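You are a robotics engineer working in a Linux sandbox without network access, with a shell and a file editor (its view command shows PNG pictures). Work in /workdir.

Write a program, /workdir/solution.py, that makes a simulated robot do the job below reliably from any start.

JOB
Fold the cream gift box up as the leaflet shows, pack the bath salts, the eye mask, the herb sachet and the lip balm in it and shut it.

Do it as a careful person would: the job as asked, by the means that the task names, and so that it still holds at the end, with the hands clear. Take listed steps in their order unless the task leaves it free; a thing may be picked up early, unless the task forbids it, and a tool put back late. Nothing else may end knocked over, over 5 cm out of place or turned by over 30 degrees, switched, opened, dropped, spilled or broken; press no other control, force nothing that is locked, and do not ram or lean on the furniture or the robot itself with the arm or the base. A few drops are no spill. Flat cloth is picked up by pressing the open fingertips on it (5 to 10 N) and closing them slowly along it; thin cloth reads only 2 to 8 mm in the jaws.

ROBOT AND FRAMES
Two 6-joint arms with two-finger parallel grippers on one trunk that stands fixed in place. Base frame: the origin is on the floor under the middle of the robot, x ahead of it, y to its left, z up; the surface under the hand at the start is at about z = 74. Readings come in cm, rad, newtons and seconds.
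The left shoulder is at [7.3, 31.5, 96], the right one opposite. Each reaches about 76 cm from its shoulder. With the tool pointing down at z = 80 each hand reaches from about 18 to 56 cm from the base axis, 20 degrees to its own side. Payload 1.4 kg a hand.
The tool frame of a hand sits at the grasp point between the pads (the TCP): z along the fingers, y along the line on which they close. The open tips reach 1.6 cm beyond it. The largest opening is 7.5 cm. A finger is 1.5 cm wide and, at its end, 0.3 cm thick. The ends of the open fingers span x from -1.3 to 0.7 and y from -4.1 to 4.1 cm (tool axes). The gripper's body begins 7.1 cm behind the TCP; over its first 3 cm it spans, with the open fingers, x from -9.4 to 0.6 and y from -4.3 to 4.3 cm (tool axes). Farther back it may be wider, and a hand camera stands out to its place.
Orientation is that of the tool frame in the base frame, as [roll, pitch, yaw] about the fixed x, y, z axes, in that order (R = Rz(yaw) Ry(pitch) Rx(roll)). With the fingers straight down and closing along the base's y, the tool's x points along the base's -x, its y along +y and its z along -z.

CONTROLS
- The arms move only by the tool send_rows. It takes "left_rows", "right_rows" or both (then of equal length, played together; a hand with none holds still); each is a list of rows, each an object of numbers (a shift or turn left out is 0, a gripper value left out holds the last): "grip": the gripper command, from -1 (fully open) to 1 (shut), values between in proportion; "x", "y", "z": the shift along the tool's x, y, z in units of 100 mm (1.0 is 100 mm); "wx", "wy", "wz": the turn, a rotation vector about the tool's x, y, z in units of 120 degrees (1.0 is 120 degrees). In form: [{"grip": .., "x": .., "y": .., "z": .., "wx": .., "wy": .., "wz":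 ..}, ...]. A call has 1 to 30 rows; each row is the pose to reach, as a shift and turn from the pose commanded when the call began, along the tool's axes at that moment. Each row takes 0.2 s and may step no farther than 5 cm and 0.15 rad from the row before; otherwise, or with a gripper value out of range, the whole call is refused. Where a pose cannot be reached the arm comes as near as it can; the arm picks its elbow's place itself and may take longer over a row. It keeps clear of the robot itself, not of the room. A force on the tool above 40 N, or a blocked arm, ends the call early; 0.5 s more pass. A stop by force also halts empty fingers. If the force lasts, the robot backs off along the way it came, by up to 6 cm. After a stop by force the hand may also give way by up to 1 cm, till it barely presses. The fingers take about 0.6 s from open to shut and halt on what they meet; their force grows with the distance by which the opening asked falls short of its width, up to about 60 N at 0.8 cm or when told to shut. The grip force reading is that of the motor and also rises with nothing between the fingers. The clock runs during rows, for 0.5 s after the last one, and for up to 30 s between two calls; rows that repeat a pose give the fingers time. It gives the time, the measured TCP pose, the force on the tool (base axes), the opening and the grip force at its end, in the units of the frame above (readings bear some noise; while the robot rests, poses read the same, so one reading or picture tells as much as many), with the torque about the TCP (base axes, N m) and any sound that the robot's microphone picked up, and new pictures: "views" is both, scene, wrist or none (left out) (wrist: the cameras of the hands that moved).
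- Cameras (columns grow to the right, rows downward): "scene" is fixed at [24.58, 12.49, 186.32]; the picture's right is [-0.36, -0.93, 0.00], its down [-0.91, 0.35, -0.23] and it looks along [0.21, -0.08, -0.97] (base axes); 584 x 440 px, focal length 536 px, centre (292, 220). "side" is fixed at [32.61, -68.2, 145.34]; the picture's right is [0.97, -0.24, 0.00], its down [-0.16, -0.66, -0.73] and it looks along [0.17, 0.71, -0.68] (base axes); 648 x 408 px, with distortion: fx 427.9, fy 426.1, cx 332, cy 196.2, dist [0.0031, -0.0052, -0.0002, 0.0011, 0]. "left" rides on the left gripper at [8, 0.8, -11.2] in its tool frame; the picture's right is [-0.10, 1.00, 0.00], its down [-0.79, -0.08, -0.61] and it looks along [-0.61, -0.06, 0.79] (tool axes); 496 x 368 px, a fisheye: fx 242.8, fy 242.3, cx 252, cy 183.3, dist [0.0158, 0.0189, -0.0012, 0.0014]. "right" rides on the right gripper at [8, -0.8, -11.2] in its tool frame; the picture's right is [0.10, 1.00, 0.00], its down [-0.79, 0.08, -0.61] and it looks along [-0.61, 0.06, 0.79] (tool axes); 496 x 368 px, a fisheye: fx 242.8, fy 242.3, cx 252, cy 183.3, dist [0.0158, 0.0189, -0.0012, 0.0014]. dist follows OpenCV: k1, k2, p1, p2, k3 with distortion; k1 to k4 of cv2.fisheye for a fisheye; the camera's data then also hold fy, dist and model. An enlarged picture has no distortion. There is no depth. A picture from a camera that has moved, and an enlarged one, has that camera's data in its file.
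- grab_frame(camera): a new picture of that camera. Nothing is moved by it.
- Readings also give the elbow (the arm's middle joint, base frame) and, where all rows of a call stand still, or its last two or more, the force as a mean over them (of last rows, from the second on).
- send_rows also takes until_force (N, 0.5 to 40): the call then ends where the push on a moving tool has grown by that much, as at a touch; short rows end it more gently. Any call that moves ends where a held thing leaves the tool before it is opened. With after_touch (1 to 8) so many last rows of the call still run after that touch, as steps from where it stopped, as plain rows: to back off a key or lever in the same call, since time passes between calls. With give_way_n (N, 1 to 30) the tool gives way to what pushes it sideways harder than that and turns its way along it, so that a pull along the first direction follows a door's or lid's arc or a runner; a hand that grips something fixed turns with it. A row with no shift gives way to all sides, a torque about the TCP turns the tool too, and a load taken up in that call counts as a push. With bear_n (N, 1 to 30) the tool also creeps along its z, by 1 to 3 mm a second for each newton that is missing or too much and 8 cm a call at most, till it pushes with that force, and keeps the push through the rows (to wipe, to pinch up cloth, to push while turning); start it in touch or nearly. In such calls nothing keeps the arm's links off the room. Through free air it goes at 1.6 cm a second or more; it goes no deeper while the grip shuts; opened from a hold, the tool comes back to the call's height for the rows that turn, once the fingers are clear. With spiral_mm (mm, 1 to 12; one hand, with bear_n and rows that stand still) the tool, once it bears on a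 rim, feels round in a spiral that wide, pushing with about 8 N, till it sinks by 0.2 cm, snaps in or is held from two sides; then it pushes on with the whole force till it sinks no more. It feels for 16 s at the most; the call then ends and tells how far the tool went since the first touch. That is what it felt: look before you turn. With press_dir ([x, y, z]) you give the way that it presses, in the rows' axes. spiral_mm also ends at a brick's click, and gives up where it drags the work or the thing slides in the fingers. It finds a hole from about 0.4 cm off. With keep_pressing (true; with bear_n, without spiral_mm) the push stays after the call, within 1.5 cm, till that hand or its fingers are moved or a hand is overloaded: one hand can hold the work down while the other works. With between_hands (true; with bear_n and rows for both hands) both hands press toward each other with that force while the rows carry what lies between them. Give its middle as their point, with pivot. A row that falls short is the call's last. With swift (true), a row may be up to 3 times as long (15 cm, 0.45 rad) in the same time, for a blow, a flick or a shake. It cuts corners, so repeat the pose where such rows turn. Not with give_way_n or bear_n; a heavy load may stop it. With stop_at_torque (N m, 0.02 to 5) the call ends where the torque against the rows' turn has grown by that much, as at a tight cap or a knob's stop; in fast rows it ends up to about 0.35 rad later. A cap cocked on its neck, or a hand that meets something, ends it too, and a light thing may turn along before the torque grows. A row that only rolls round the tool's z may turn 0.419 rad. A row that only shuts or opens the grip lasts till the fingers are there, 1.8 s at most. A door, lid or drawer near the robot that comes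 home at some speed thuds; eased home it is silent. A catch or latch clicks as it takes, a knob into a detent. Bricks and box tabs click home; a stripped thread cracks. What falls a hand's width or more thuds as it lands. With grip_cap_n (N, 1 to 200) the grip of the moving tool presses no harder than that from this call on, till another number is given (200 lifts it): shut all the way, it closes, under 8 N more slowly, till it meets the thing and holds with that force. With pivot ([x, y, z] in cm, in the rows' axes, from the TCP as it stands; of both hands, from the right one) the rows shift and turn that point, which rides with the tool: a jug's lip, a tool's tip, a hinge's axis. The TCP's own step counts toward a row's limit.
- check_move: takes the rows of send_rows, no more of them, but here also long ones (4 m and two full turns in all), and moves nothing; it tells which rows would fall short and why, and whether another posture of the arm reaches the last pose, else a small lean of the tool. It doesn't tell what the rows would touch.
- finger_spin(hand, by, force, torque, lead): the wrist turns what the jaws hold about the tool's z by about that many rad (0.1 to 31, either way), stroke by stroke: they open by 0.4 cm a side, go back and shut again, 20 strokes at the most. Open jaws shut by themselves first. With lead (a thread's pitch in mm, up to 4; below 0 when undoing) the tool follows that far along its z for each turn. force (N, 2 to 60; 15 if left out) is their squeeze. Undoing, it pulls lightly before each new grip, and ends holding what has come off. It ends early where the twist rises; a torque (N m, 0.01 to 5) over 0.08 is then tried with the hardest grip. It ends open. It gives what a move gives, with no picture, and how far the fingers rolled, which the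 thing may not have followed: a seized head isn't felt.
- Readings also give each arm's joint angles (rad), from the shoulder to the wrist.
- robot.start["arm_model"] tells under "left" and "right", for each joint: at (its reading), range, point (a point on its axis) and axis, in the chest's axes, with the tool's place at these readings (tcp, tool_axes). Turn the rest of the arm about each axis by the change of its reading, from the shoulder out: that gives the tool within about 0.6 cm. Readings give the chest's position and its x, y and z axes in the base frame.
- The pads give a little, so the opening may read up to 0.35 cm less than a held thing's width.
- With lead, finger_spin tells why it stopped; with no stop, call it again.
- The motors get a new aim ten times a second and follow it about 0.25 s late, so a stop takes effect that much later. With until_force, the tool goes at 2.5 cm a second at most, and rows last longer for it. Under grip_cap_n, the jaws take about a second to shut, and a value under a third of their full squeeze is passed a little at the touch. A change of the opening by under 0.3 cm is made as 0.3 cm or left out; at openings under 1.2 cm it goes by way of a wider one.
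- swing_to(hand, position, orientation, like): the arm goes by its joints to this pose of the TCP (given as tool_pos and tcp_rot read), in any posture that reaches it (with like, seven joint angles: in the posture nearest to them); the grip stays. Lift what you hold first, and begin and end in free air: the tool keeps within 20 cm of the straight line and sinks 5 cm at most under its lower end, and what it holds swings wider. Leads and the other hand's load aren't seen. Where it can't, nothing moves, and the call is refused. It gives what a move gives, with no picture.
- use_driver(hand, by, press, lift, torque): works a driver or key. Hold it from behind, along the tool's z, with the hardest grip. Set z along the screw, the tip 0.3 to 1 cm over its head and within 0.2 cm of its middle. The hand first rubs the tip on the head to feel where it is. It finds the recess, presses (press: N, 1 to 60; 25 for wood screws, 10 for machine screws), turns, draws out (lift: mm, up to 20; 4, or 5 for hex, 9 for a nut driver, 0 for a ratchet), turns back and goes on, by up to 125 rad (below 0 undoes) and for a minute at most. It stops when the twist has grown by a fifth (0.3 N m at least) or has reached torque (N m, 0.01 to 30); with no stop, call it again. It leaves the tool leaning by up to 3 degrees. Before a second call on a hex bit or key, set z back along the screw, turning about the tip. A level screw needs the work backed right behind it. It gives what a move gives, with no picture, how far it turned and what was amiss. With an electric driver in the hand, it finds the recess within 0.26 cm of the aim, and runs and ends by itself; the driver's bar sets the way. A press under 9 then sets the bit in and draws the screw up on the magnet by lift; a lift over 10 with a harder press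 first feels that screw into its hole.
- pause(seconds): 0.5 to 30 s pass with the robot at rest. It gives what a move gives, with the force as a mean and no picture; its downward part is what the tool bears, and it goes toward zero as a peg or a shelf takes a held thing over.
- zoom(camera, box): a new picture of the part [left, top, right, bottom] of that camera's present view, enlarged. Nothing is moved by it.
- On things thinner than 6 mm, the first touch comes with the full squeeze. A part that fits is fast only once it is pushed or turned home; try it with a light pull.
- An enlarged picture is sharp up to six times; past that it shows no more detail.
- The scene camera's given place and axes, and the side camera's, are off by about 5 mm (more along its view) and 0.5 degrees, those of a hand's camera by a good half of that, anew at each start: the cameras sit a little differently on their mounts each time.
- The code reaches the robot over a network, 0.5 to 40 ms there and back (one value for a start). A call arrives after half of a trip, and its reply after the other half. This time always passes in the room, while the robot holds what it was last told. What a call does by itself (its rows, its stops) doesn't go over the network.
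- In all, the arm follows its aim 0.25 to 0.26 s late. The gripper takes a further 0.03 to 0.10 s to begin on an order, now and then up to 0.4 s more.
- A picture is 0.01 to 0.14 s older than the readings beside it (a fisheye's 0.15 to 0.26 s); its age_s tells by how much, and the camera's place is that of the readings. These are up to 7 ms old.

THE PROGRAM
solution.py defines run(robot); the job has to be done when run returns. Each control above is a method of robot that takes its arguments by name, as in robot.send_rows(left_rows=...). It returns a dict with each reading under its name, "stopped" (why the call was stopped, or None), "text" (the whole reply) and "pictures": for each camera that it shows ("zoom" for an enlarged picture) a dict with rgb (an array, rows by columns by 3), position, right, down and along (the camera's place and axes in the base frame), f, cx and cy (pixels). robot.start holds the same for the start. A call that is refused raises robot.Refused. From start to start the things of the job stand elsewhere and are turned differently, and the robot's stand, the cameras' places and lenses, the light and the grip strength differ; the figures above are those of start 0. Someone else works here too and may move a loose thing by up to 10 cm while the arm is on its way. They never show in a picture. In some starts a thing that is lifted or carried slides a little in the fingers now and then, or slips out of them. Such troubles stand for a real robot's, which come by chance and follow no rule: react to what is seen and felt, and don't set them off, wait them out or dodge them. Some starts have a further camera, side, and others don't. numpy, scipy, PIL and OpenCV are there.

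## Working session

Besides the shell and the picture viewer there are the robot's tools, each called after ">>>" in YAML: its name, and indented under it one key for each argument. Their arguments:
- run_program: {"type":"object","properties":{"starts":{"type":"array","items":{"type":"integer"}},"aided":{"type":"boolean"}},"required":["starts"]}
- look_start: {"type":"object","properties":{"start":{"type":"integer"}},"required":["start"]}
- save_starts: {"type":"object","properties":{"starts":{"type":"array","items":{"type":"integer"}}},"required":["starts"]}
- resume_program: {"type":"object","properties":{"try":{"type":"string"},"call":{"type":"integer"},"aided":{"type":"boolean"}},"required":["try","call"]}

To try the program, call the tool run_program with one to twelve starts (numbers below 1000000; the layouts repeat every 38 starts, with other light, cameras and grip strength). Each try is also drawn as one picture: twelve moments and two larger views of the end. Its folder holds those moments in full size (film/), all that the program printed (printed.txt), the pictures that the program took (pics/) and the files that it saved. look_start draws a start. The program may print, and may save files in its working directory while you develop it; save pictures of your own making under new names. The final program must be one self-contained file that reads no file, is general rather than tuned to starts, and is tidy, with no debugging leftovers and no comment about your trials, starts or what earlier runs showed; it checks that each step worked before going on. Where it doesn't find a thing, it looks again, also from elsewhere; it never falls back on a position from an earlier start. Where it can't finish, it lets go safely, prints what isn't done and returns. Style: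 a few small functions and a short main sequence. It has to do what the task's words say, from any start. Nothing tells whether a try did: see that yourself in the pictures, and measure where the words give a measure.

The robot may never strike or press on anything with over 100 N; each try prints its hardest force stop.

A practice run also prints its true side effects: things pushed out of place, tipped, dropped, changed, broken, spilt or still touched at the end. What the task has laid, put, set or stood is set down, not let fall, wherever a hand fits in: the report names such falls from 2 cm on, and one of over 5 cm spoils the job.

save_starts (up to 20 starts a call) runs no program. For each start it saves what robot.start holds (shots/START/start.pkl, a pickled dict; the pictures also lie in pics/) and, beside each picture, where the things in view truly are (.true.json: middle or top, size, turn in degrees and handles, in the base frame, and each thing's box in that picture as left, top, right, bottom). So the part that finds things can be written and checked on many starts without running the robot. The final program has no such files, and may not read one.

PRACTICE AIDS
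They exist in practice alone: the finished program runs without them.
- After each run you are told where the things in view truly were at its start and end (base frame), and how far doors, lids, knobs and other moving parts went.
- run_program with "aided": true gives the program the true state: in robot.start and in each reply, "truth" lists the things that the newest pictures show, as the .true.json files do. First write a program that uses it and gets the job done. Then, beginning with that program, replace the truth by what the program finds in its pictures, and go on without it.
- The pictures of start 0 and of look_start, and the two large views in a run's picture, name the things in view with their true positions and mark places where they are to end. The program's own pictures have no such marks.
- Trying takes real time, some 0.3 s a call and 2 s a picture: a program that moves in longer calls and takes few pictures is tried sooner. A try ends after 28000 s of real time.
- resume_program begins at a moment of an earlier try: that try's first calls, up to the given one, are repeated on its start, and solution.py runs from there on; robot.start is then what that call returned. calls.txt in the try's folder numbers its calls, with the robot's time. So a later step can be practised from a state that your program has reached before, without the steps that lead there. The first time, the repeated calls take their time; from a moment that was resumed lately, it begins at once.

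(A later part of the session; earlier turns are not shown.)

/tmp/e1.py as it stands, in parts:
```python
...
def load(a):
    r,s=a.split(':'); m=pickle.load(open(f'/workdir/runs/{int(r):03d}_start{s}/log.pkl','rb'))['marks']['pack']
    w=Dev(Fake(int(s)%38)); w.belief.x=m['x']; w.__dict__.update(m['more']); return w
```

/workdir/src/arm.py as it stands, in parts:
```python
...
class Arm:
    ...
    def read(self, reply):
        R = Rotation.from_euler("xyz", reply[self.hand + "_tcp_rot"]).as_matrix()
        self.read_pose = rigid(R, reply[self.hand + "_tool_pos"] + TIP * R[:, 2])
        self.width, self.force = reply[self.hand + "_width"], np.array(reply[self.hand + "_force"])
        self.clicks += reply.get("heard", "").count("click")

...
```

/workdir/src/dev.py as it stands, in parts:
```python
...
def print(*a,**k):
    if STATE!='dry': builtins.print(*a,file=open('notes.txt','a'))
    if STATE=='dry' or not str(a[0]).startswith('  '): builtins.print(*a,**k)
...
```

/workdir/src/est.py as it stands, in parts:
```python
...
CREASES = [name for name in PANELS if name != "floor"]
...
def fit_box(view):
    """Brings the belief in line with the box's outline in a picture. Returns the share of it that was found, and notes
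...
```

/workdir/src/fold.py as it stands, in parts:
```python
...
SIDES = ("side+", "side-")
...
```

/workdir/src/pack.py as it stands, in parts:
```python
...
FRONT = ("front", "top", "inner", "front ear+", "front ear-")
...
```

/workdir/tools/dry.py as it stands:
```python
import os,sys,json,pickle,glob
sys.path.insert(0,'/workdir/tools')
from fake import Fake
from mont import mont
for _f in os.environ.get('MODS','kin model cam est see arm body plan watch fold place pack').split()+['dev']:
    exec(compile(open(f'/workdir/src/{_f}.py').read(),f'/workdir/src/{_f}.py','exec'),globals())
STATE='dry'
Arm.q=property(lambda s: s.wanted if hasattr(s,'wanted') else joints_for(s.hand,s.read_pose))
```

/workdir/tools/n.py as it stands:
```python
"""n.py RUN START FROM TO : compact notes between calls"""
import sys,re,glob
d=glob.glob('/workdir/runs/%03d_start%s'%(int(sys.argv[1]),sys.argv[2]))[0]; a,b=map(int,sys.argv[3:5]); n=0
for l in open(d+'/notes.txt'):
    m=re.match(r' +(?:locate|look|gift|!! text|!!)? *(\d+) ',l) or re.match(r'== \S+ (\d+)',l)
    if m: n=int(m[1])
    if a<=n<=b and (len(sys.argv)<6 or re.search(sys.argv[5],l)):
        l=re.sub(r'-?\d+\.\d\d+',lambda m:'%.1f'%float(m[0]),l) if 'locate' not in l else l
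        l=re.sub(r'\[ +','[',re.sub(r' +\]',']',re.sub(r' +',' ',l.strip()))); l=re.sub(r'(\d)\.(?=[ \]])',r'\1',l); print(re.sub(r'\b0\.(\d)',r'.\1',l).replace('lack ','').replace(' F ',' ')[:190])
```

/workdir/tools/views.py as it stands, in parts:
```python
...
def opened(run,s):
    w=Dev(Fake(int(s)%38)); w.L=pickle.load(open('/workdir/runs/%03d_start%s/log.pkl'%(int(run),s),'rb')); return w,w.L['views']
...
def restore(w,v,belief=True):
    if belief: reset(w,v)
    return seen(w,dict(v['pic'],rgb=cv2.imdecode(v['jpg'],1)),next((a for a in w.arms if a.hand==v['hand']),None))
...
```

```bash
cd /workdir && cat src/see.py; cat tools/views.py; cat tools/lib.py | head -40
```

```text
# ---------------------------------------------------------------- reading the creases' angles

TRUST = 1.5         # how much the likely angles count against the pictures


def lineage(name):
    return [name] + lineage(PANELS[name][0]) if name else []


def covered(image, outlines_in_pixels):
    """The sum of an image over the area within the outlines."""
    mask = np.zeros(image.shape, np.uint8)
    for uv in outlines_in_pixels:
        cv2.fillPoly(mask, [np.round(np.clip(uv, -4000, 4000) * 8).astype(np.int32)], 1, shift=3)
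    return cv2.mean(image, mask)[0] * cv2.countNonZero(mask)


def agreement(view, poses, moved):
    """How well a picture bears the panels out: by the card within their outline, and by the edges of the moved ones."""
    eye = view.camera()[:3, 3]
    uv = view.pixels(place_points(poses[EDGE_PANEL], EDGE_POINT))
    area = covered(view.card, [uv[EDGE_PANEL == k] for k in range(len(poses))]) / view.scale(poses[0, :3, 3]) ** 2
    T, out = np.tile(poses[EDGE_PANEL[moved]], (2, 1, 1)), np.tile(EDGE_OUT[moved], (2, 1))
    flat = np.vstack([EDGE_POINT[moved] + face * UP for face in (-CARD / 2, CARD / 2)])
    points = place_points(T, flat)
    seen = (view.shows(points) & (first_hits(poses, eye, place_points(T, flat + 0.12 * out)) > 1)).reshape(2, -1)
    uv = view.pixels(points)
    along = (view.pixels(place_points(T, flat + 0.1 * np.cross(UP, out))) - uv) * 10
    length, slope = np.linalg.norm(along, axis=1) + 1e-6, sample(view.slope, uv)
    across = (np.abs(slope[:, 0] * along[:, 1] - slope[:, 1] * along[:, 0]) - 2 * np.abs((slope * along).sum(1))) / length
    weight = (seen / np.maximum(seen.sum(0), 1)).ravel() * length / view.scale(points)
    within = view.pixels(place_points(T, flat - 0.6 * out))
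    breadth = np.abs(((within - uv) * along[:, ::-1]) @ [1, -1]) / length / view.scale(points)
    return area + weight @ (np.tanh(np.maximum(across, 0) / 0.03) - 0.25 - breadth * (1 - sample(view.cream, within)))


def climb(score, start, spread, rounds=12):
    """The best point near a start, found by drawing ever more narrowly round the best ones so far."""
    random, tried = np.random.default_rng(0), [(score(start), np.array(start))]
    shape = np.diag(np.square(spread) * np.ones(len(start)))
    for _ in range(rounds):
        tried += [(score(x), x) for x in random.multivariate_normal(tried[0][1], shape, 8 * len(start))]
        tried.sort(key=lambda pair: -pair[0])
        shape = 0.3 * shape + np.cov([x for _, x in tried[:3 * len(start)]], rowvar=False)
    return tried[0]


def read_creases(belief, views, likely):
    """Turns these creases, in thought, from their likely angles to where the pictures agree best with them."""
    names = [name for name in CREASES if name in likely]
    expected = np.array([likely[name] for name in names], float)
    moved = np.array([bool(set(names) & set(lineage(name))) for name in PANELS])[EDGE_PANEL]

    def score(angles):
        poses = belief.box @ np.array(list(folded({**belief.angles, **dict(zip(names, angles))}).values()))
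        return sum(agreement(view, poses, moved) for view in views) - TRUST * np.log1p(((angles - expected) / 6) ** 2).sum()

    alone = np.eye(len(names))
    against_next = [one - other for (name, one), (child, other) in product(zip(names, alone), repeat=2) if PANELS[child][0] == name]
    best = expected
    for way in [*alone, *against_next] * min(len(names), 2):
        best = max([best] + [angles for by in range(-120, 121, 3) if np.all(np.abs((angles := best + by * way) - 48) < 64)], key=score)
    for name, angle in zip(names, climb(score, best, 5.0, 4 * min(len(names), 3))[1]):
        belief.assume(name, angle, 2.0)


# ---------------------------------------------------------------- finding things

LEAFLET = np.array([21.0, 9.65, 26.5])      # it stands like a tent: half its width, half its depth, its height
PAPER = (0.2, 0.0)
CORNERS = np.array(list(product((-0.5, 0.5), repeat=3)))


def plane(xs, ys, z):
    return np.stack(np.meshgrid(xs, ys, [z], indexing="ij"), -1)[:, :, 0]


def table_edge(view):
    """How far ahead the table begins: the clearest line across the picture. The nearest ones may be the robot's trunk, and count for less."""
    xs = np.arange(TRUNK_FRONT, 44, 0.2)
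    points = plane(xs, np.arange(-60, 50, 0.5), TABLE)
    shown = view.shows(points.reshape(-1, 3)).reshape(len(xs), -1)
    colour = np.log(sample(view.pic["rgb"], view.pixels(points)) + 10.0)
    steps = [np.linalg.norm(np.median(step[both], 0)) if both.sum() > 20 else 0.0 for step, both in zip(colour[4:] - colour[:-4], shown[4:] & shown[:-4])]
    return xs[2 + np.argmax(np.where(xs[2:-2] < TRUNK_FRONT + 4, 0.22 * np.tanh(np.divide(steps, 0.22)), steps))]


def table_tint(view, edge):
    """The table's colour as this camera shows it."""
    points = plane(edge + np.arange(3, 32), np.arange(-55, 55), TABLE).reshape(-1, 3)
    chroma = view.at(view.chroma, points)[view.shows(points)]
    return np.median(chroma[np.argsort(chroma[:, 0])][len(chroma) // 10:len(chroma) * 3 // 10], 0)


def best_place(view, image, points, weights, xs, ys, turns, z=TABLE):
    """Where a thing's weighted points show best in an image, and how well (1 at most)."""
    def score(place):
        return view.at(image, carry(placed([*place[:2], z, np.radians(place[2])]), points)) @ weights / np.abs(weights).sum()

    starts = sorted((max(product(xs, ys, [yaw]), key=score) for yaw in turns), key=score)[-3:]
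    found, (x, y, yaw) = max((climb(score, start, [1.5, 1.5, 6]) for start in starts), key=lambda pair: pair[0])
    return found, np.array([x, y, z, np.radians(yaw)])


def find_box(view, xs, ys, turns):
    poses = np.array(list(folded(view.belief.angles).values()))[EDGE_PANEL[::3]]
    points = np.vstack([place_points(poses, (EDGE_POINT + out * EDGE_OUT)[::3]) for out in (-2.0, -0.5, 0.5)])
    return best_place(view, view.card, points, np.repeat([1, 1, -1], len(poses)), xs, ys, turns)[1]


def find_leaflet(view, edge):
    """The room that the leaflet takes up."""
    face = [[x, v - 1, v] for x, v in product(np.linspace(-0.96, 0.96, 14), np.linspace(0.03, 0.97, 10))]
    beside = [[x, -1.08, 0] for x in np.linspace(-1, 1, 30)] + [[x, v - 1, v] for x, v in product((-1.04, 1.04), np.linspace(0, 1, 10))]
    _, place = best_place(view, view.coloured(PAPER, (0.06, 0.05)) - view.table, np.array(face + beside) * LEAFLET,
                          np.repeat([1, -1], [len(face), len(beside)]), edge + np.arange(39, 78, 3), range(-45, 25, 4), range(-130, -49, 10))
    balls = np.array([[x, side * (1 - v), v] for x, side, v in product(np.linspace(-1, 1, 11), (1, -1), np.linspace(0.04, 1, 7))])
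    return np.pad(carry(placed(place), balls * (LEAFLET - 1.5)), ((0, 0), (0, 1)), constant_values=2.6)


def gift_image(view, name):
    """1 where a picture has a gift's colour, less for the glare on its top, and -1 for the table, the board or the card."""
    along, across = np.moveaxis(view.chroma @ turn(UP, GIFTS[name].hue)[:2, :2], 2, 0)
    own = np.clip((along - 0.11 - 2.2 * np.abs(across)) / 0.08, 0, 1)
    usual = np.percentile(np.append(view.light[view.table > 0.5], 128), 90)
    glare = np.clip(10 * (view.light / usual - 1.05), 0, 1) * (view.chroma[..., 0] < 0.17)
    return (own + (1 - own) * (0.3 * glare - (1 - glare) * view.coloured((0.17, 0.0), (0.28, 0.09)))).astype(np.float32)


def gift_fit(view, image, pose, size):
    """The number of pixels of a gift's colour within its outline at that pose, less that of the ground."""
    return covered(image, [cv2.convexHull(view.pixels(carry(pose, CORNERS * np.subtract(size, 0.08))).astype(np.float32))])


def find_gift(view, name, ground):
    """Where a picture shows a gift, if it does. ground(x, y) is the height of what it would lie on."""
    image, size = gift_image(view, name), np.array(GIFTS[name].size)
    points = plane(np.arange(12, 84, 0.5), np.arange(-55, 60, 0.5), TABLE + 2)
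    colour = cv2.blur(np.maximum(2 * view.at(image, points) - 1, 0), (9, 9))
    x, y, _ = points.reshape(-1, 3)[colour.argmax()]
    z = ground(x, y) + size[2] / 2
    whole = size[0] * size[1] * view.scale([x, y, z]) ** 2

    def score(place):
        return gift_fit(view, image, placed(place), size) / whole - 0.015 * (place[2] - z) ** 2

    share, place = max((climb(score, (x, y, z, yaw), (0.8, 0.8, 0.5 if view.arm else 0.001, 0.4), 16) for yaw in (0, 1, 2)), key=lambda pair: pair[0])
    view.area = share, colour.max()
    return place if share > 0.25 and colour.max() > 0.05 else None


def find_in_hand(view, name, held):
    """The hand's pose in the frame of the gift that it holds, which may have slid or tilted between the pads."""
    image, pose = gift_image(view, name), view.arm.pose

    def slid(x, z, pitch):
        return held @ rigid(turn([0, 1, 0], 10 * pitch), [x, 0, z])

    def score(by):
        return gift_fit(view, image, pose @ inverse(slid(*by)), GIFTS[name].size) / view.scale(pose[:3, 3]) ** 2 - 1.5 * np.log1p(np.square(by) / 0.25).sum()

    return slid(*climb(score, np.zeros(3), 0.6)[1])
"""stored views with truth"""
import os
exec(open('/workdir/tools/dry.py').read().replace('Arm.q=property','_q=property'))
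def opened(run,s):
    w=Dev(Fake(int(s)%38)); w.L=pickle.load(open('/workdir/runs/%03d_start%s/log.pkl'%(int(run),s),'rb')); return w,w.L['views']
def grown(v):
    k=list(range(len(v['x']))); k+=list(range(len(Belief().x)-len(k))); P=v['P'][np.ix_(k,k)]; return v['x'][k],P+np.diag([1e-7*(i>=len(v['x'])) for i in range(len(k))])
def reset(w,v):
    w.belief.x,w.belief.P=grown(v); w.__dict__.update(copy.deepcopy(v['more'])); w.robot.T=v['T']; w.robot.n=v['n']
    for a,st in zip(w.arms,v['arms']): a.__dict__.update(st)
    w.holder=next((a for a in w.arms if a.hand==v['holder']),None)
def restore(w,v,belief=True):
    if belief: reset(w,v)
    return seen(w,dict(v['pic'],rgb=cv2.imdecode(v['jpg'],1)),next((a for a in w.arms if a.hand==v['hand']),None))
def draw(view,size=(480,360)):
    im=view.pic['rgb'][...,::-1].copy(); P=panel_poses(view.belief); pts=place_points(P[EDGE_PANEL],EDGE_POINT)
    vis=first_hits(P,view.camera()[:3,3],place_points(P[EDGE_PANEL],EDGE_POINT+.15*EDGE_OUT))>.98
    for u,s in zip(view.pixels(pts)[vis],view.shows(pts)[vis]): cv2.circle(im,tuple(int(round(x)) for x in np.clip(u,-99,999)),1,(0,0,255) if s else (255,80,0),-1)
    return cv2.resize(im,size)
def grey(im,size=(480,360)): return cv2.resize(cv2.cvtColor((im*127+128).clip(0,255).astype(np.uint8),cv2.COLOR_GRAY2BGR),size)
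if __name__=='__main__' and sys.argv[0].endswith('views.py'):
    ims=[]
    for a in sys.argv[1:]:
        r,s,ns=a.split(':'); w,V=opened(r,s)
        for n in ns.split(','):
            v=restore(w,min(V,key=lambda v:abs(v['n']-int(n.rstrip('c'))))); ims+=[draw(v)]+[grey(v.card)]*n.endswith('c')
    mont(ims,'/tmp/m.png',2 if len(ims)<5 else 3)
import sys,json,glob,pickle,os
sys.path.insert(0,'/workdir/tools')
from mont import mont
for _f in os.environ.get('MODS','kin model cam est arm').split():
    exec(open(f'/workdir/src/{_f}.py').read())
np.set_printoptions(precision=2,suppress=True,linewidth=170)
def load(f):
    p={k:(np.array(v) if isinstance(v,list) else v) for k,v in json.load(open(f[:-4]+'.json')).items()}
    p['rgb']=np.ascontiguousarray(cv2.imread(f)[...,::-1]); return p
def truthT(T):
    if isinstance(T,list): T={t['name']:t for t in T}
    t=T['cream gift box']; return rigid(turn(UP,t['yaw']),[*t['centre'][:2],74.0])

class FakeRobot:
    def __init__(s,start): s.start=start
```

```bash
cd /workdir && export OMP_NUM_THREADS=1 OPENBLAS_NUM_THREADS=1 && cat > tools/u1.py <<'E'
exec(open('/workdir/tools/views.py').read())
for run,s,a,b in((103,406,490,552),(103,381,520,526)):
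    w,V=opened(run,s)
    for v in V:
        if a<=v['n']<=b:
            view=restore(w,v); r=fit_box(view); builtins.print(v['n'],v['hand'],round(r,2),{k:int(x) for k,x in zip(CREASES,view.support) if k in FRONT+SIDES})
E
python3 tools/u1.py; python3 tools/views.py 103:406:492,505,506,508
```

```text
491 None 0.91 {'front': 83, 'top': 60, 'inner': 0, 'side+': 0, 'front ear+': 0, 'side-': 144, 'front ear-': 12}
492 left 0.11 {'front': -27, 'top': 0, 'inner': 0, 'side+': 0, 'front ear+': 0, 'side-': -4, 'front ear-': 0}
505 left 0.81 {'front': 2, 'top': 0, 'inner': 0, 'side+': 0, 'front ear+': 0, 'side-': 67, 'front ear-': 0}
506 None 0.15 {'front': -29, 'top': -20, 'inner': 0, 'side+': 0, 'front ear+': 0, 'side-': -36, 'front ear-': -4}
508 None 0.71 {'front': 1, 'top': -26, 'inner': 0, 'side+': 0, 'front ear+': -1, 'side-': 144, 'front ear-': 15}
511 None 0.94 {'front': 22, 'top': -1, 'inner': 0, 'side+': 0, 'front ear+': 0, 'side-': 129, 'front ear-': 14}
512 left 0.62 {'front': -17, 'top': -17, 'inner': 0, 'side+': 0, 'front ear+': -4, 'side-': 18, 'front ear-': 0}
517 None 0.95 {'front': 26, 'top': -1, 'inner': 0, 'side+': 0, 'front ear+': 0, 'side-': 144, 'front ear-': 14}
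518 right 0.86 {'front': 21, 'top': 24, 'inner': 21, 'side+': 0, 'front ear+': 15, 'side-': 40, 'front ear-': 0}
532 right 0.41 {'front': 0, 'top': 0, 'inner': 0, 'side+': 0, 'front ear+': 0, 'side-': 93, 'front ear-': 0}
533 None 0.63 {'front': 26, 'top': -2, 'inner': 0, 'side+': 0, 'front ear+': 0, 'side-': 140, 'front ear-': 14}
535 None 0.82 {'front': 14, 'top': -1, 'inner': 0, 'side+': 0, 'front ear+': 0, 'side-': 134, 'front ear-': 17}
537 None 0.84 {'front': 19, 'top': 0, 'inner': 0, 'side+': 0, 'front ear+': 0, 'side-': 113, 'front ear-': 20}
538 right 0.64 {'front': 0, 'top': 0, 'inner': 0, 'side+': 0, 'front ear+': 0, 'side-': 93, 'front ear-': 0}
549 right 0.57 {'front': 0, 'top': 0, 'inner': 0, 'side+': 0, 'front ear+': 0, 'side-': 99, 'front ear-': 0}
550 None 0.61 {'front': 22, 'top': -1, 'inner': 0, 'side+': 0, 'front ear+': 0, 'side-': 144, 'front ear-': 20}
552 None 0.86 {'front': 19, 'top': 0, 'inner': 0, 'side+': 0, 'front ear+': 0, 'side-': 132, 'front ear-': 23}
522 left 0.51 {'front': -9, 'top': 0, 'inner': 0, 'side+': 25, 'front ear+': 0, 'side-': 73, 'front ear-': 0}
523 None 0.48 {'front': -14, 'top': -13, 'inner': 0, 'side+': 6, 'front ear+': 0, 'side-': 90, 'front ear-': 0}
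525 None 0.99 {'front': 153, 'top': 99, 'inner': 0, 'side+': 90, 'front ear+': 0, 'side-': 99, 'front ear-': 3}
```

View /tmp/m.png

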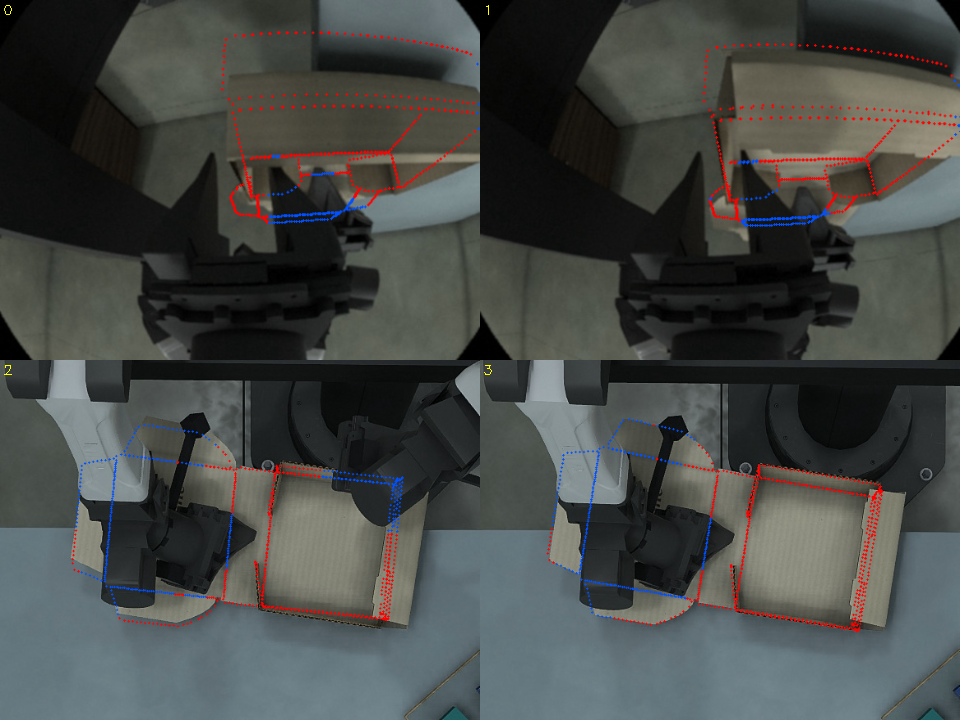

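```bash
cd /workdir && cat > tools/ul2.py <<'E'
import glob,pickle,re,sys,os
for d in sorted(glob.glob('runs/*')):
    n=int(os.path.basename(d)[:3])
    if n not in(99,102,103): continue
    L=open(d+'/notes.txt').read().split('\n')
    i=next(k for k,l in enumerate(L) if l.startswith('== front'))
    plan=None; out=[]; rd=[]
    for l in L[i:]:
        if re.search(r"plan .*\('side",l): plan=re.sub(r'\s+',' ',l)
        m=re.match(r'\s+(\d+) \d+>(\S+) (33|42)>(\S+) .*lack (\[.*?\])',l)
        if m and plan: out.append((int(m[1]),re.search(r"(left|right)",plan)[0][0],re.sub(r'\s+',' ',m[5])))
        m=re.match(r'  look \d+ expected s.=\d+ b=\d+ \|.* b=(\S+)',l)
        if m: rd.append(m[1])
        if l.startswith('== back'): break
    log=pickle.load(open(d+'/log.pkl','rb')); n0=log['marks']['front']['n']; last=None; ch=[]; mx={}
    for r in log['log']:
        T={t['name'][15:]:t['now'] for t in r.get('truth',[]) if 'now' in t}
        if r['n']<=n0:
            for k in('wall top','inner wall'): mx[k]=max(mx.get(k,0),T.get(k,0))
        if r['n']>=n0 and 'wall top' in T:
            if last is None or abs(T['wall top']-last)>2.5: ch.append(f"{r['n']}:{T['wall top']:.0f}"); last=T['wall top']
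    print(os.path.basename(d)[9:],[round(v) for v in mx.values()],*out,rd,ch[:5])
E
python3 tools/ul2.py
```

```text
100 [88, 123] (488, 'l', '[ 0.01 0.2 -0.17]') ['11(11)'] ['457:88', '487:85']
107 [82, 134] (445, 'r', '[ 0.12 0.28 -0.09]') ['15(16)'] ['425:82', '444:74']
42 [81, 123] (390, 'r', '[0.17 0.02 0.41]') ['16(15)'] ['357:81', '389:76']
51 [82, 122] (456, 'r', '[0.15 0.1 0.87]') ['11(11)'] ['423:81']
52 [83, 122] (536, 'l', '[0.1 1.36 0.05]') ['10(10)'] ['502:83', '535:79']
61 [81, 127] (459, 'r', '[ 0.14 -0.06 0.11]') ['15(15)'] ['426:80']
71 [80, 127] (436, 'r', '[0.05 0.06 0.3 ]') ['8(5)'] ['400:80']
76 [82, 131] (503, 'r', '[ 0.28 -0.16 0.17]') ['21(15)'] ['472:81']
84 [81, 137] (491, 'l', '[ 0.21 0.18 -0.34]') ['11(11)'] ['458:81']
86 [81, 124] (399, 'l', '[ 0.12 0.12 -0.07]') ['11(11)'] ['367:81', '398:78']
382 [81, 121] (498, 'l', '[ 0.17 -0.05 0.02]') ['13(12)'] ['465:81']
385 [80, 124] (431, 'r', '[0.04 0.05 0.08]') ['17(16)'] ['397:79']
386 [80, 128] (429, 'l', '[-0.05 0.63 0.37]') ['8(8)'] ['396:79', '428:72']
387 [81, 123] (500, 'l', '[-0.21 0.21 -0.28]') ['13(12)'] ['468:81']
389 [81, 123] (424, 'r', '[0.03 0.11 0.19]') ['19(16)'] ['391:81']
392 [82, 124] (429, 'r', '[0.24 0.01 0.13]') ['17(15)'] ['397:82']
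395 [81, 124] (444, 'r', '[0.01 0.2 0.21]') ['15(15)'] ['412:81']
397 [81, 128] (475, 'r', '[ 0.15 -0.02 -0.04]') (515, 'r', '[ 0.02 -0.04 0.02]') ['4(2)', '8(4)'] ['438:81']
398 [83, 122] (408, 'l', '[ 0.02 0.24 -0.01]') ['11(11)'] ['378:83', '407:74']
399 [84, 120] (433, 'r', '[ 0.2 -0.05 0.01]') ['16(15)'] ['399:84']
400 [80, 131] (463, 'r', '[ 0.13 0.05 -0.14]') ['18(16)'] ['429:80']
401 [81, 123] (468, 'l', '[-0. 0.26 -0.13]') ['11(12)'] ['436:80', '467:75']
381 [80, 135] (515, 'l', '[ 0.13 -0.07 -0.42]') ['12(11)'] ['482:80', '514:70', '515:41', '666:37', '725:-8']
383 [82, 122] (454, 'r', '[0.05 0.36 0.62]') ['17(16)'] ['420:82', '453:78']
391 [80, 130] (583, 'l', '[ 0.19 0.68 -0.14]') ['13(12)'] ['551:80']
396 [80, 130] (418, 'r', '[-0.06 0.23 -0.05]') ['17(15)'] ['398:80', '711:85', '712:90']
402 [82, 123] (426, 'l', '[-0.07 0.05 -0.46]') ['11(10)'] ['393:82', '425:74']
405 [83, 124] (445, 'l', '[-0.02 -0.12 -0.45]') ['12(11)'] ['412:83', '444:72']
406 [82, 132] (473, 'l', '[-0.36 0.63 -0.53]') (498, 'l', '[-0.41 0.42 -0.15]') ['6(9)', '12(14)'] ['439:82', '472:72', '497:44', '658:47']
407 [86, 129] (461, 'l', '[ 0. -0.06 -0.34]') ['12(11)'] ['430:86']
408 [82, 122] (431, 'l', '[ 0.17 -0.03 -0.18]') ['10(12)'] ['400:82']
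409 [81, 124] (435, 'r', '[0.12 0.09 0.25]') ['15(15)'] ['402:81']
410 [81, 122] (451, 'r', '[ 0.25 -0.06 -0.52]') ['13(12)'] ['417:81', '450:73']
412 [80, 123] (448, 'l', '[ 0.03 0.25 -0.21]') ['12(12)'] ['418:80']
```

```bash
cd /workdir && python3 tools/n.py 103 412 555 800 'lip balm|!!|slid|Tak' | cut -c1-150 | head -24; python3 - <<'E'
import pickle,numpy as np
log=pickle.load(open(f'runs/103_start412/log.pkl','rb'))['log']; last=None
for r in log:
    for t in r.get('truth',[]):
        if t['name']=='lip balm':
            v=np.array([*t['centre'],t['yaw']/10,t.get('tilt',0)/10])
            if last is None or np.abs(v-last).max()>.3 and r['n']<760: print(r['n'],t['centre'],t['yaw'],t.get('tilt'),t.get('size'),r.get('left_tool_pos'),r.get('left_width')); last=v
E
```

```text
gift 655 lip balm left [.6 .6] [.8 .9 -1.2 -7.1]
room lip balm -29.1 [14.7 -32.7 1.6] true [14.2 -32.4 2.7] 90
gift 665 lip balm left [.6 .6] [.9 .6 -1.5 -2.3]
room lip balm -29.2 [14.7 -32.8 1.3] true [14.4 -32.5 2.7] 90
gift 678 lip balm left [.6 .6] [1.2 .7 -1.6 -3.3]
room lip balm -29.6 [14.7 -33.2 1.2] true [14.6 -32.6 2.7] 90
gift 691 lip balm left [.7 .6] [.7 .6 -1.3 -6.1]
room lip balm -29.3 [15.1 -33.0 1.5] true [14.8 -32.9 2.7] 90
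gift 701 lip balm left [.6 .6] [1.5 .5 -1.8 -2.7]
room lip balm -29.9 [14.7 -33.6 .9] true [14.8 -32.9 2.7] 90
gift 714 lip balm left [.7 .6] [.9 .5 -1.1 -7.9]
room lip balm -29.3 [15.1 -33.1 1.6] true [14.8 -32.9 2.7] 90
gift 725 lip balm left [.9 .6] [1.2 .5 -1.7 .9]
room lip balm -29.6 [14.9 -33.4 1.1] true [14.9 -33 2.7] 90
gift 737 lip balm left [1 .6] [1.1 .4 -1.6 -.8]
room lip balm -29.6 [15.1 -33.4 1.2] true [15.0 -33.1 2.7] 90
gift 750 lip balm left [.7 .6] [1.1 .5 -1.6 -2.0]
room lip balm -29.8 [15.2 -33.6 1.2] true [15.1 -33.4 2.7] 90
gift 763 lip balm left [.6 .6] [.9 .2 -1.4 -4.7]
room lip balm -29.5 [15.2 -33.5 1.4] true [15.0 -33.4 2.7] 90
Taking it up again: the gifts don't get into the box
gift 783 lip balm left [.9 .6] [1.1 .2 -1.6 -2.4]
room lip balm -29.5 [15.1 -33.6 1.2] true [15.0 -33.4 2.7] 90
gift 796 lip balm left [.8 .6] [1.1 .1 -1.6 -4.9]
0 [51.6, 25.2, 76.2] -145.0 0 [6.2, 3.0, 2.0] [26.1, 58.66, 95.5] 7.5
637 [52.6, 23.8, 76.9] -146.0 77 [6.2, 3.0, 2.0] [54.53, 20.75, 77.43] 4.39
638 [52.2, 24.1, 76.7] -148.0 90 [6.2, 3.0, 2.0] [54.01, 21.11, 80.9] 4.38
661 [52.2, 24.5, 76.7] -156.0 90 [6.2, 3.0, 2.0] [51.85, 24.44, 76.77] 1.94
674 [52.2, 24.7, 76.7] -159.0 90 [6.2, 3.0, 2.0] [51.95, 24.75, 76.72] 1.94
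687 [52.1, 24.9, 76.7] -163.0 90 [6.2, 3.0, 2.0] [52.26, 25.08, 76.77] 1.94
697 [52.1, 25.2, 76.7] -170.0 90 [6.2, 3.0, 2.0] [51.75, 25.23, 76.76] 1.97
721 [52.1, 25.2, 76.7] -178.0 90 [6.2, 3.0, 2.0] [51.98, 25.2, 76.78] 1.94
746 [52.1, 25.7, 76.7] -178.0 90 [6.2, 3.0, 2.0] [52.25, 25.74, 76.74] 1.97
759 [52.2, 25.8, 76.7] 180.0 90 [6.2, 3.0, 2.0] [52.3, 25.97, 76.78] 1.94
```

```bash
cd /workdir && for s in 391 405 410 408 396; do echo "-- $s"; n=$(grep '^== pack' runs/103_start$s/notes.txt | awk '{print $3}'); python3 tools/n.py 103 $s $((n+50)) 2000 ' 95>|cover|look|!!' | cut -c1-150 | head -11; done
```

```text
-- 391
880 87>87 95>92 90>88 [-.7 -7 5.9] [-1.3 .3 -1.6] [-2.5 -.8 17.2]
881 87>87 95>92 90>88 [-.7 -7.0 5.9] [-1.3 .3 -1.6] [-3.7 .4 21.1]
882 87>87 95>92 90>88 [-.7 -7.0 6.0] [-1.3 .3 -1.7] [-4.2 .4 25.5]
883 87>87 95>92 90>88 [-.6 -7 5.5] [-1.4 .3 -1.2] [-6.4 2 28.7]
884 87>87 95>92 90>88 [-.5 -7.0 5.4] [-1.5 .3 -1.1] [-7.7 1.2 32.3]
885 87>87 95>92 90>87 [-.5 -7 5.5] [-1.5 .3 -1.1] [-8.7 1.2 36.3]
cover .9
look 903 expected lid=93 | off .0 -.2 -.1 fE+=84(90) lid=92(91) bE-=84(89)
-- 405
730 87>87 95>89 90>90 [-1.3 -6.9 5.9] [-.7 .2 -1.6] [.7 -3.2 16.3]
731 87>87 95>89 90>90 [-1.4 -6.8 5.9] [-.6 .2 -1.6] [-1 -.9 19.9]
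732 87>87 95>89 90>90 [-1.5 -6.8 5.9] [-.5 .1 -1.6] [-5.7 2.5 23.8]
733 87>87 95>89 90>90 [-1.3 -6.8 5.8] [-.7 .1 -1.5] [-5.1 1.7 26.8]
734 87>87 95>89 90>90 [-1.2 -6.8 5.3] [-.8 .1 -1.0] [-2.3 -.7 30.8]
735 87>87 95>89 90>90 [-1.3 -6.8 5.3] [-.7 .2 -1.0] [-8 2.1 33.4]
cover .9
look 753 expected lid=93 | off .3 .1 -.0 top=77(72) inner=102(106) lid=96(89) bE-=80(89)
-- 410
748 87>87 95>91 90>88 [-1.0 -7.0 5.5] [-1.0 .4 -1.2] [-3.9 2 13.7]
749 87>87 95>91 90>88 [-1.1 -7.1 5.6] [-.9 .4 -1.3] [-6.1 3.9 18]
750 87>87 95>91 90>88 [-1.1 -7.2 5.7] [-.9 .5 -1.4] [-8 3.5 21.6]
751 87>87 95>91 90>88 [-1.2 -7.2 5.7] [-.8 .5 -1.4] [-6.9 3.5 26.8]
752 87>87 95>91 90>88 [-.9 -7.1 5.1] [-1.1 .4 -.8] [-3.2 -.2 30]
753 87>87 95>91 90>88 [-1.0 -7.1 5.1] [-1.0 .5 -.8] [-7.6 3 32.3]
cover .9
look 771 expected lid=93 | off -1.0 .0 .3 lid=92(92) top=77(72) inner=102(106) bE-=82(89) fE-=85(90)
-- 408
694 87>88 95>95 90>85 [-1.2 -6.9 3.9] [-.8 .2 .4] [.1 1.3 8.1]
cover 1.0
look 712 expected lid=93 | off -.7 -.3 .5 bE+=84(90) wing+=101(88) inner=102(98) top=77(81) lid=86(95) bE-=83(89)
716 87>88 95>95 90>85 [1.3 -6.3 4.2] [-1.3 -.4 .1] [-1.4 2.2 8.8]
cover 1.0
look 730 expected lid=93 | off -.6 -.3 .5 bE+=85(89) fE+=95(90) wing+=101(88) inner=102(98) top=77(81) lid=86(95) bE-=84(89)
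look 736 expected | off -.6 -.3 .6 fE+=96(90) wing+=101(88) inner=102(98) top=77(81) lid=86(95) s-=94(90) bE-=84(89)
740 87>88 95>95 90>85 [1.3 -6.2 4.0] [-1.3 -.5 .3] [-.9 1.1 9.2]
cover 1.0
look 754 expected lid=93 | off -.6 -.4 .6 fE+=99(90) wing+=101(88) inner=102(98) f=94(90) top=77(81) lid=86(95) s-=94(90) bE-=84(89)
look 760 expected | off -.6 -.4 .5 fE+=100(90) wing+=101(88) b=92(88) inner=102(98) f=95(90) top=77(81) lid=86(95) s-=94(90) bE-=85(89)
-- 396
706 87>87 95>90 90>89 [-1.0 -6.7 5.9] [-1.0 -.0 -1.6] [.7 -2.1 17.3]
707 87>87 95>90 90>89 [-1.1 -6.6 6.0] [-.9 -.1 -1.6] [-2.4 -1.1 20.4]
708 87>87 95>90 90>89 [-1.1 -6.6 6] [-.9 -.0 -1.7] [-4.6 2.1 22.4]
709 87>87 95>90 90>88 [-1.1 -6.7 5.8] [-.9 -.0 -1.5] [-6.1 1.8 27.4]
710 87>87 95>90 90>88 [-.9 -6.7 5.2] [-1.1 .0 -.9] [-3.6 .1 29.9]
711 87>87 95>90 90>88 [-1 -6.7 5.2] [-1 -0 -.9] [-3.8 -1.9 33.8]
cover .9
look 729 expected lid=93 | off .2 .2 -.3 top=77(88) inner=102(91) wing+=83(88) lid=88(90) bE-=84(89)
733 87>87 95>95 90>85 [1.0 -6.2 4.3] [-1.0 -.5 -0] [-1.8 1.1 9.1]
cover 1.0
look 747 expected lid=93 | off .3 .2 -.3 top=77(88) inner=102(91) wing+=83(88) lid=95(95) bE-=85(89)
```

```bash
cd /workdir && cat > tools/sh2.py <<'E'
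import pickle,numpy as np,sys,re
from scipy.spatial.transform import Rotation
for a in sys.argv[1:]:
    run,s,lo,hi=map(int,a.split(':')); log=pickle.load(open('runs/%03d_start%d/log.pkl'%(run,s),'rb'))['log']; T={}
    for r in log:
        T.update({t['name']:t for t in r.get('truth',[])})
        if lo<=r['n']<=hi and 'left_width' in r:
            b=T['cream gift box']; R=Rotation.from_euler('z',b['yaw'],degrees=True).as_matrix(); o=[]
            for h in('left','right'):
                Q=Rotation.from_euler('xyz',r[h+'_tcp_rot']).as_matrix(); p=R.T@(r[h+'_tool_pos']+1.6*Q[:,2]-[*b['centre'][:2],74])
                if p[1]<0: o+=[h[0],p.round(1),'z',(R.T@Q[:,2]).round(2),'x',(R.T@Q[:,0]).round(1),'w',r[h+'_width'],r[h+'_finger_force'],(R.T@r[h+'_force']).round(0)]
            print(r['n'],*[round(T['cream gift box '+k]['now']) for k in('lid','lid flap','wall top')],*o)
    print()
E
python3 tools/sh2.py 103:405:720:735 103:396:702:711 103:408:686:695
```

```text
720 75 115 72 l [-2.5 -2.9  9.2] z [-0.41  0.37 -0.84] x [ 0.9  0.1 -0.4] w 4.04 1.2 [ 1. -3.  2.]
721 73 122 72 l [-2.5 -2.6  9.5] z [-0.4   0.42 -0.81] x [ 0.9  0.1 -0.4] w 3.76 1.0 [ 1. -4.  1.]
722 73 122 72 l [-2.5 -2.6  9.5] z [-0.4   0.42 -0.81] x [ 0.9  0.1 -0.4] w 3.76 1.4 [ 1. -4.  2.]
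723 74 121 72 l [-2.5 -2.8  9. ] z [-0.4   0.47 -0.79] x [ 0.9  0.2 -0.4] w 3.76 0.7 [ 7. -2.  2.]
724 77 121 72 l [-2.6 -3.   8.1] z [-0.4   0.51 -0.76] x [ 0.9  0.2 -0.4] w 3.76 0.5 [-1. -2.  2.]
725 81 120 72 l [-2.6 -3.2  7.2] z [-0.39  0.56 -0.73] x [ 0.9  0.2 -0.3] w 3.76 0.9 [ 6. -1.  2.]
726 81 120 72 l [-2.6 -3.3  7. ] z [-0.4   0.6  -0.69] x [ 0.9  0.2 -0.3] w 3.76 0.6 [ 6. -2. -1.]
727 86 108 72 l [-2.6 -4.   6.5] z [-0.4   0.36 -0.84] x [ 0.9  0.1 -0.4] w 3.8 3.3 [-8. -0.  0.]
728 87 91 72 l [-2.6 -3.9  6.6] z [-0.4  0.2 -0.9] x [ 0.9  0.  -0.4] w 4.92 0.1 [-2. -1.  1.]
729 87 91 72 l [-2.5 -3.4  6.9] z [-0.4   0.06 -0.92] x [ 0.9 -0.  -0.4] w 7.12 0.2 [ 1.  0. -1.]
730 89 90 72 l [-2.4 -3.6  6.1] z [-0.39  0.13 -0.91] x [ 0.9 -0.  -0.4] w 7.08 0.0 [-2.  2. 16.]
731 89 90 72 l [-2.4 -3.6  6. ] z [-0.4   0.13 -0.91] x [ 0.9 -0.  -0.4] w 7.08 0.1 [ 0.  1. 20.]
732 89 90 72 l [-2.3 -3.6  5.9] z [-0.4   0.13 -0.91] x [ 0.9 -0.  -0.4] w 7.08 0.0 [ 6.  1. 24.]
733 89 90 72 l [-2.1 -3.6  5.6] z [-0.39  0.13 -0.91] x [ 0.9 -0.  -0.4] w 7.08 0.1 [ 5.  2. 27.]
734 89 90 72 l [-1.9 -3.7  5. ] z [-0.38  0.13 -0.91] x [ 0.9 -0.  -0.4] w 7.06 0.1 [ 1.  2. 31.]
735 89 90 72 l [-1.9 -3.7  4.9] z [-0.38  0.13 -0.92] x [ 0.9 -0.  -0.4] w 7.06 0.2 [ 8.  3. 33.]

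702 81 113 79 l [-2.1 -4.3  7.6] z [-0.42  0.62 -0.66] x [ 0.9  0.3 -0.3] w 3.78 1.6 [ 3. -1.  2.]
703 88 98 79 l [-2.2 -4.7  6.5] z [-0.39  0.4  -0.83] x [ 0.9  0.1 -0.4] w 3.7 0.1 [-5. -1.  2.]
704 89 91 79 l [-2.2 -4.2  6.3] z [-0.39  0.24 -0.89] x [ 0.9  0.1 -0.4] w 4.86 0.1 [-4.  0.  0.]
705 89 90 79 l [-2.1 -3.3  6.3] z [-0.38  0.11 -0.92] x [ 0.9 -0.  -0.4] w 7.14 0.5 [ 3.  0. -1.]
706 90 89 79 l [-2.1 -3.6  6.1] z [-0.39  0.18 -0.9 ] x [ 0.9  0.  -0.4] w 7.1 0.0 [-2.  1. 17.]
707 90 89 79 l [-2.  -3.6  6. ] z [-0.39  0.18 -0.9 ] x [ 0.9  0.  -0.4] w 7.08 0.1 [ 1.  2. 20.]
708 90 89 79 l [-2.  -3.6  5.9] z [-0.38  0.18 -0.91] x [ 0.9  0.  -0.4] w 7.08 0.2 [ 5.  1. 22.]
709 90 88 80 l [-1.8 -3.7  5.5] z [-0.38  0.18 -0.91] x [ 0.9  0.  -0.4] w 7.07 0.1 [ 6.  2. 27.]
710 90 88 83 l [-1.6 -3.7  4.8] z [-0.37  0.17 -0.91] x [ 0.9 -0.  -0.4] w 7.06 0.0 [ 3.  2. 30.]
711 90 88 85 l [-1.5 -3.7  4.6] z [-0.37  0.15 -0.92] x [ 0.9 -0.  -0.4] w 7.06 0.0 [ 2.  4. 34.]

686 72 106 82 l [-2.1 -3.4  9.6] z [-0.42  0.38 -0.82] x [ 0.9  0.2 -0.4] w 3.74 1.0 [-6. -4.  2.]
687 72 107 82 l [-2.1 -3.6  9.4] z [-0.42  0.43 -0.8 ] x [ 0.9  0.2 -0.4] w 3.74 1.0 [ 1. -3.  3.]
688 79 106 82 l [-2.1 -3.9  7.7] z [-0.4   0.48 -0.78] x [ 0.9  0.2 -0.3] w 3.74 0.7 [ 5. -1.  2.]
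689 80 106 82 l [-2.1 -4.   7.5] z [-0.4   0.54 -0.74] x [ 0.9  0.2 -0.3] w 3.74 1.0 [ 9. -0.  2.]
690 80 106 82 l [-2.2 -4.2  7.5] z [-0.45  0.56 -0.7 ] x [ 0.9  0.3 -0.3] w 3.74 0.7 [ 1. -1.  2.]
691 86 91 82 l [-2.1 -4.9  6.5] z [-0.4   0.33 -0.86] x [ 0.9  0.1 -0.4] w 3.74 0.1 [-8. -1. -0.]
692 87 91 82 l [-1.9 -4.3  6.4] z [-0.39  0.17 -0.9 ] x [ 0.9  0.1 -0.4] w 4.89 0.1 [-3. -1. -1.]
693 87 91 82 l [-1.9 -4.9  6.9] z [-0.39  0.01 -0.92] x [ 0.9  0.  -0.4] w 7.07 0.1 [-5. -0. -1.]
694 95 85 82 l [-1.8 -4.8  4.6] z [-0.4   0.13 -0.91] x [ 0.9  0.1 -0.4] w 7.07 0.0 [ 1. -1.  8.]
695 95 85 81 l [-1.9 -4.8  4.6] z [-0.4   0.13 -0.91] x [ 0.9  0.1 -0.4] w 7.07 0.1 [-0. -0.  8.]
```

```bash
cd /workdir && export OMP_NUM_THREADS=1 OPENBLAS_NUM_THREADS=1; python3 tools/n.py 103 412 555 652 | cut -c1-150 | grep -v room | head -30; python3 - <<'E'
import pickle,numpy as np
log=pickle.load(open(f'runs/103_start412/log.pkl','rb'))['log']; last=None
for r in log:
    if 627<=r['n']<=639:
        T={t['name']:t for t in r.get('truth',[])}
        print(r['n'],*[(T[k]['centre'],T[k]['yaw'],T[k].get('tilt')) for k in('herb sachet','lip balm') if k in T],r.get('left_tool_pos'),r.get('left_width'),r.get('left_force'))
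E
python3 tools/views.py 103:412:629,655
```

```text
locate 555 [.99, .99] moved .1 right [-.07 -.01 -.01] off .6 .2 .8
locate 555 [.99, .99] moved .0 right [-.02 -0 -.01] off .6 .2 .8
look 555 expected b=18 lid=27 flap=59 | off .6 .2 .8 b=15(14) lid=27(28) flap=63(60)
== lid 555 t=1028
== real 1469 cpu 135 [41.3 -8.9 138.8] off .6 .2 .8 | fE+=90 f=90 top=80 inner=99 s+=89 fE-=90 bE+=86 b=14 s-=89 bE-=83 wing+=89 lid=28 flap=60 wing-=
== check 555 t=1028
== real 1469 cpu 135 [41.3 -8.9 138.8] off .6 .2 .8 | fE+=90 f=90 top=80 inner=99 s+=89 fE-=90 bE+=86 b=14 s-=89 bE-=83 wing+=89 lid=28 flap=60 wing-=
gift 560 bath salts left [.7 .9] [-.0 .6 -.1 1.1]
locate 571 [.98, .97] moved .1 left [.04 .33 0] off .6 .2 .7
in hand bath salts seen [-.2 0 -.3] [.5 -0 -.8] planned [-.2 0 -.7] [.5 -0 -.9] true [-.1 -.6 -.2] 13
locate 585 [.99, .97] moved .3 left [.35 .21 -.18] off .6 .2 .1
gift 585 bath salts left [.8 .8] [.7 .1 -.1 -.5]
gift 587 eye mask left [.8 .8] [.0 .5 -.1 .3]
locate 597 [.98, .96] moved .1 left [.06 -.02 .02] off .6 .1 .0 flap=64(60)
in hand eye mask seen [-.5 0 -.7] [.3 -0 -1.0] planned [-.3 0 -.6] [.3 -0 -1.0] true [.2 -.4 -.7] 11
locate 611 [.96, .97] moved .2 left [.14 .2 -.09] off .6 .1 -.2 flap=64(60)
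gift 611 eye mask left [.6 .7] [1.3 -.8 -1.1 2.2]
gift 613 herb sachet left [.7 .8] [.3 -1.7 -.1 -3.2]
gift 626 herb sachet left [.7 .8] [.2 .6 -.0 .1]
gift 628 herb sachet left [.7 .8] [.1 .6 -.1 -.8]
locate 642 [.98, .98] moved .1 left [.01 .23 .03] off .6 .1 -.3 flap=64(60)
in hand herb sachet seen [-.2 0 -.4] [.3 -0 -1.0] planned [-.3 0 -.6] [.3 -0 -1.0] true [-.0 -.5 -.1] 13
627 ([54.9, 21.5, 76.1], -148.0, 0) ([51.6, 25.2, 76.2], -145.0, 0) [54.05, 21.48, 80.47] 6.89 [0.9, -0.2, 1.7]
628 ([54.9, 21.5, 76.1], -148.0, 0) ([51.6, 25.2, 76.2], -145.0, 0) None None None
629 ([54.9, 21.5, 76.1], -148.0, 0) ([51.6, 25.2, 76.2], -145.0, 0) [54.1, 21.4, 79.63] 6.89 [1.0, -1.4, 1.4]
630 ([54.9, 21.5, 76.1], -148.0, 0) ([51.6, 25.2, 76.2], -145.0, 0) [53.46, 21.21, 79.41] 6.89 [0.2, 0.0, 0.2]
631 ([54.9, 21.5, 76.1], -148.0, 0) ([51.6, 25.2, 76.2], -145.0, 0) [54.29, 21.28, 79.74] 6.89 [-8.9, 1.9, -0.2]
632 ([54.9, 21.5, 76.1], -148.0, 0) ([51.6, 25.2, 76.2], -145.0, 0) [53.83, 21.09, 79.63] 6.89 [6.2, -1.5, 0.0]
633 ([54.9, 21.5, 76.1], -148.0, 0) ([51.6, 25.2, 76.2], -145.0, 0) [54.05, 21.08, 78.77] 6.89 [0.9, 0.0, 7.7]
634 ([54.9, 21.5, 76.1], -148.0, 0) ([51.7, 25.2, 76.2], -145.0, 0) [54.09, 21.32, 78.74] 6.89 [7.0, -2.0, 11.3]
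635 ([54.9, 21.5, 76.1], -148.0, 0) ([51.7, 25.2, 76.2], -145.0, 0) [54.05, 21.13, 78.7] 6.89 [1.8, -0.8, 12.1]
636 ([54.9, 21.5, 76.1], -148.0, 0) ([51.7, 25.2, 76.2], -145.0, 0) [54.09, 21.29, 78.7] 6.89 [2.1, -0.9, 11.8]
637 ([55.3, 21.0, 76.1], -145.0, 0) ([52.6, 23.8, 76.9], -146.0, 77) [54.53, 20.75, 77.43] 4.39 [1.5, -1.3, 5.7]
638 ([54.7, 21.4, 79.4], -145.0, 1) ([52.2, 24.1, 76.7], -148.0, 90) [54.01, 21.11, 80.9] 4.38 [-2.0, -0.2, -2.9]
639 ([53.7, 21.2, 83.4], -145.0, 1) ([52.2, 24.1, 76.7], -148.0, 90) [52.91, 20.65, 84.89] 4.38 [4.3, -1.2, -1.9]
```

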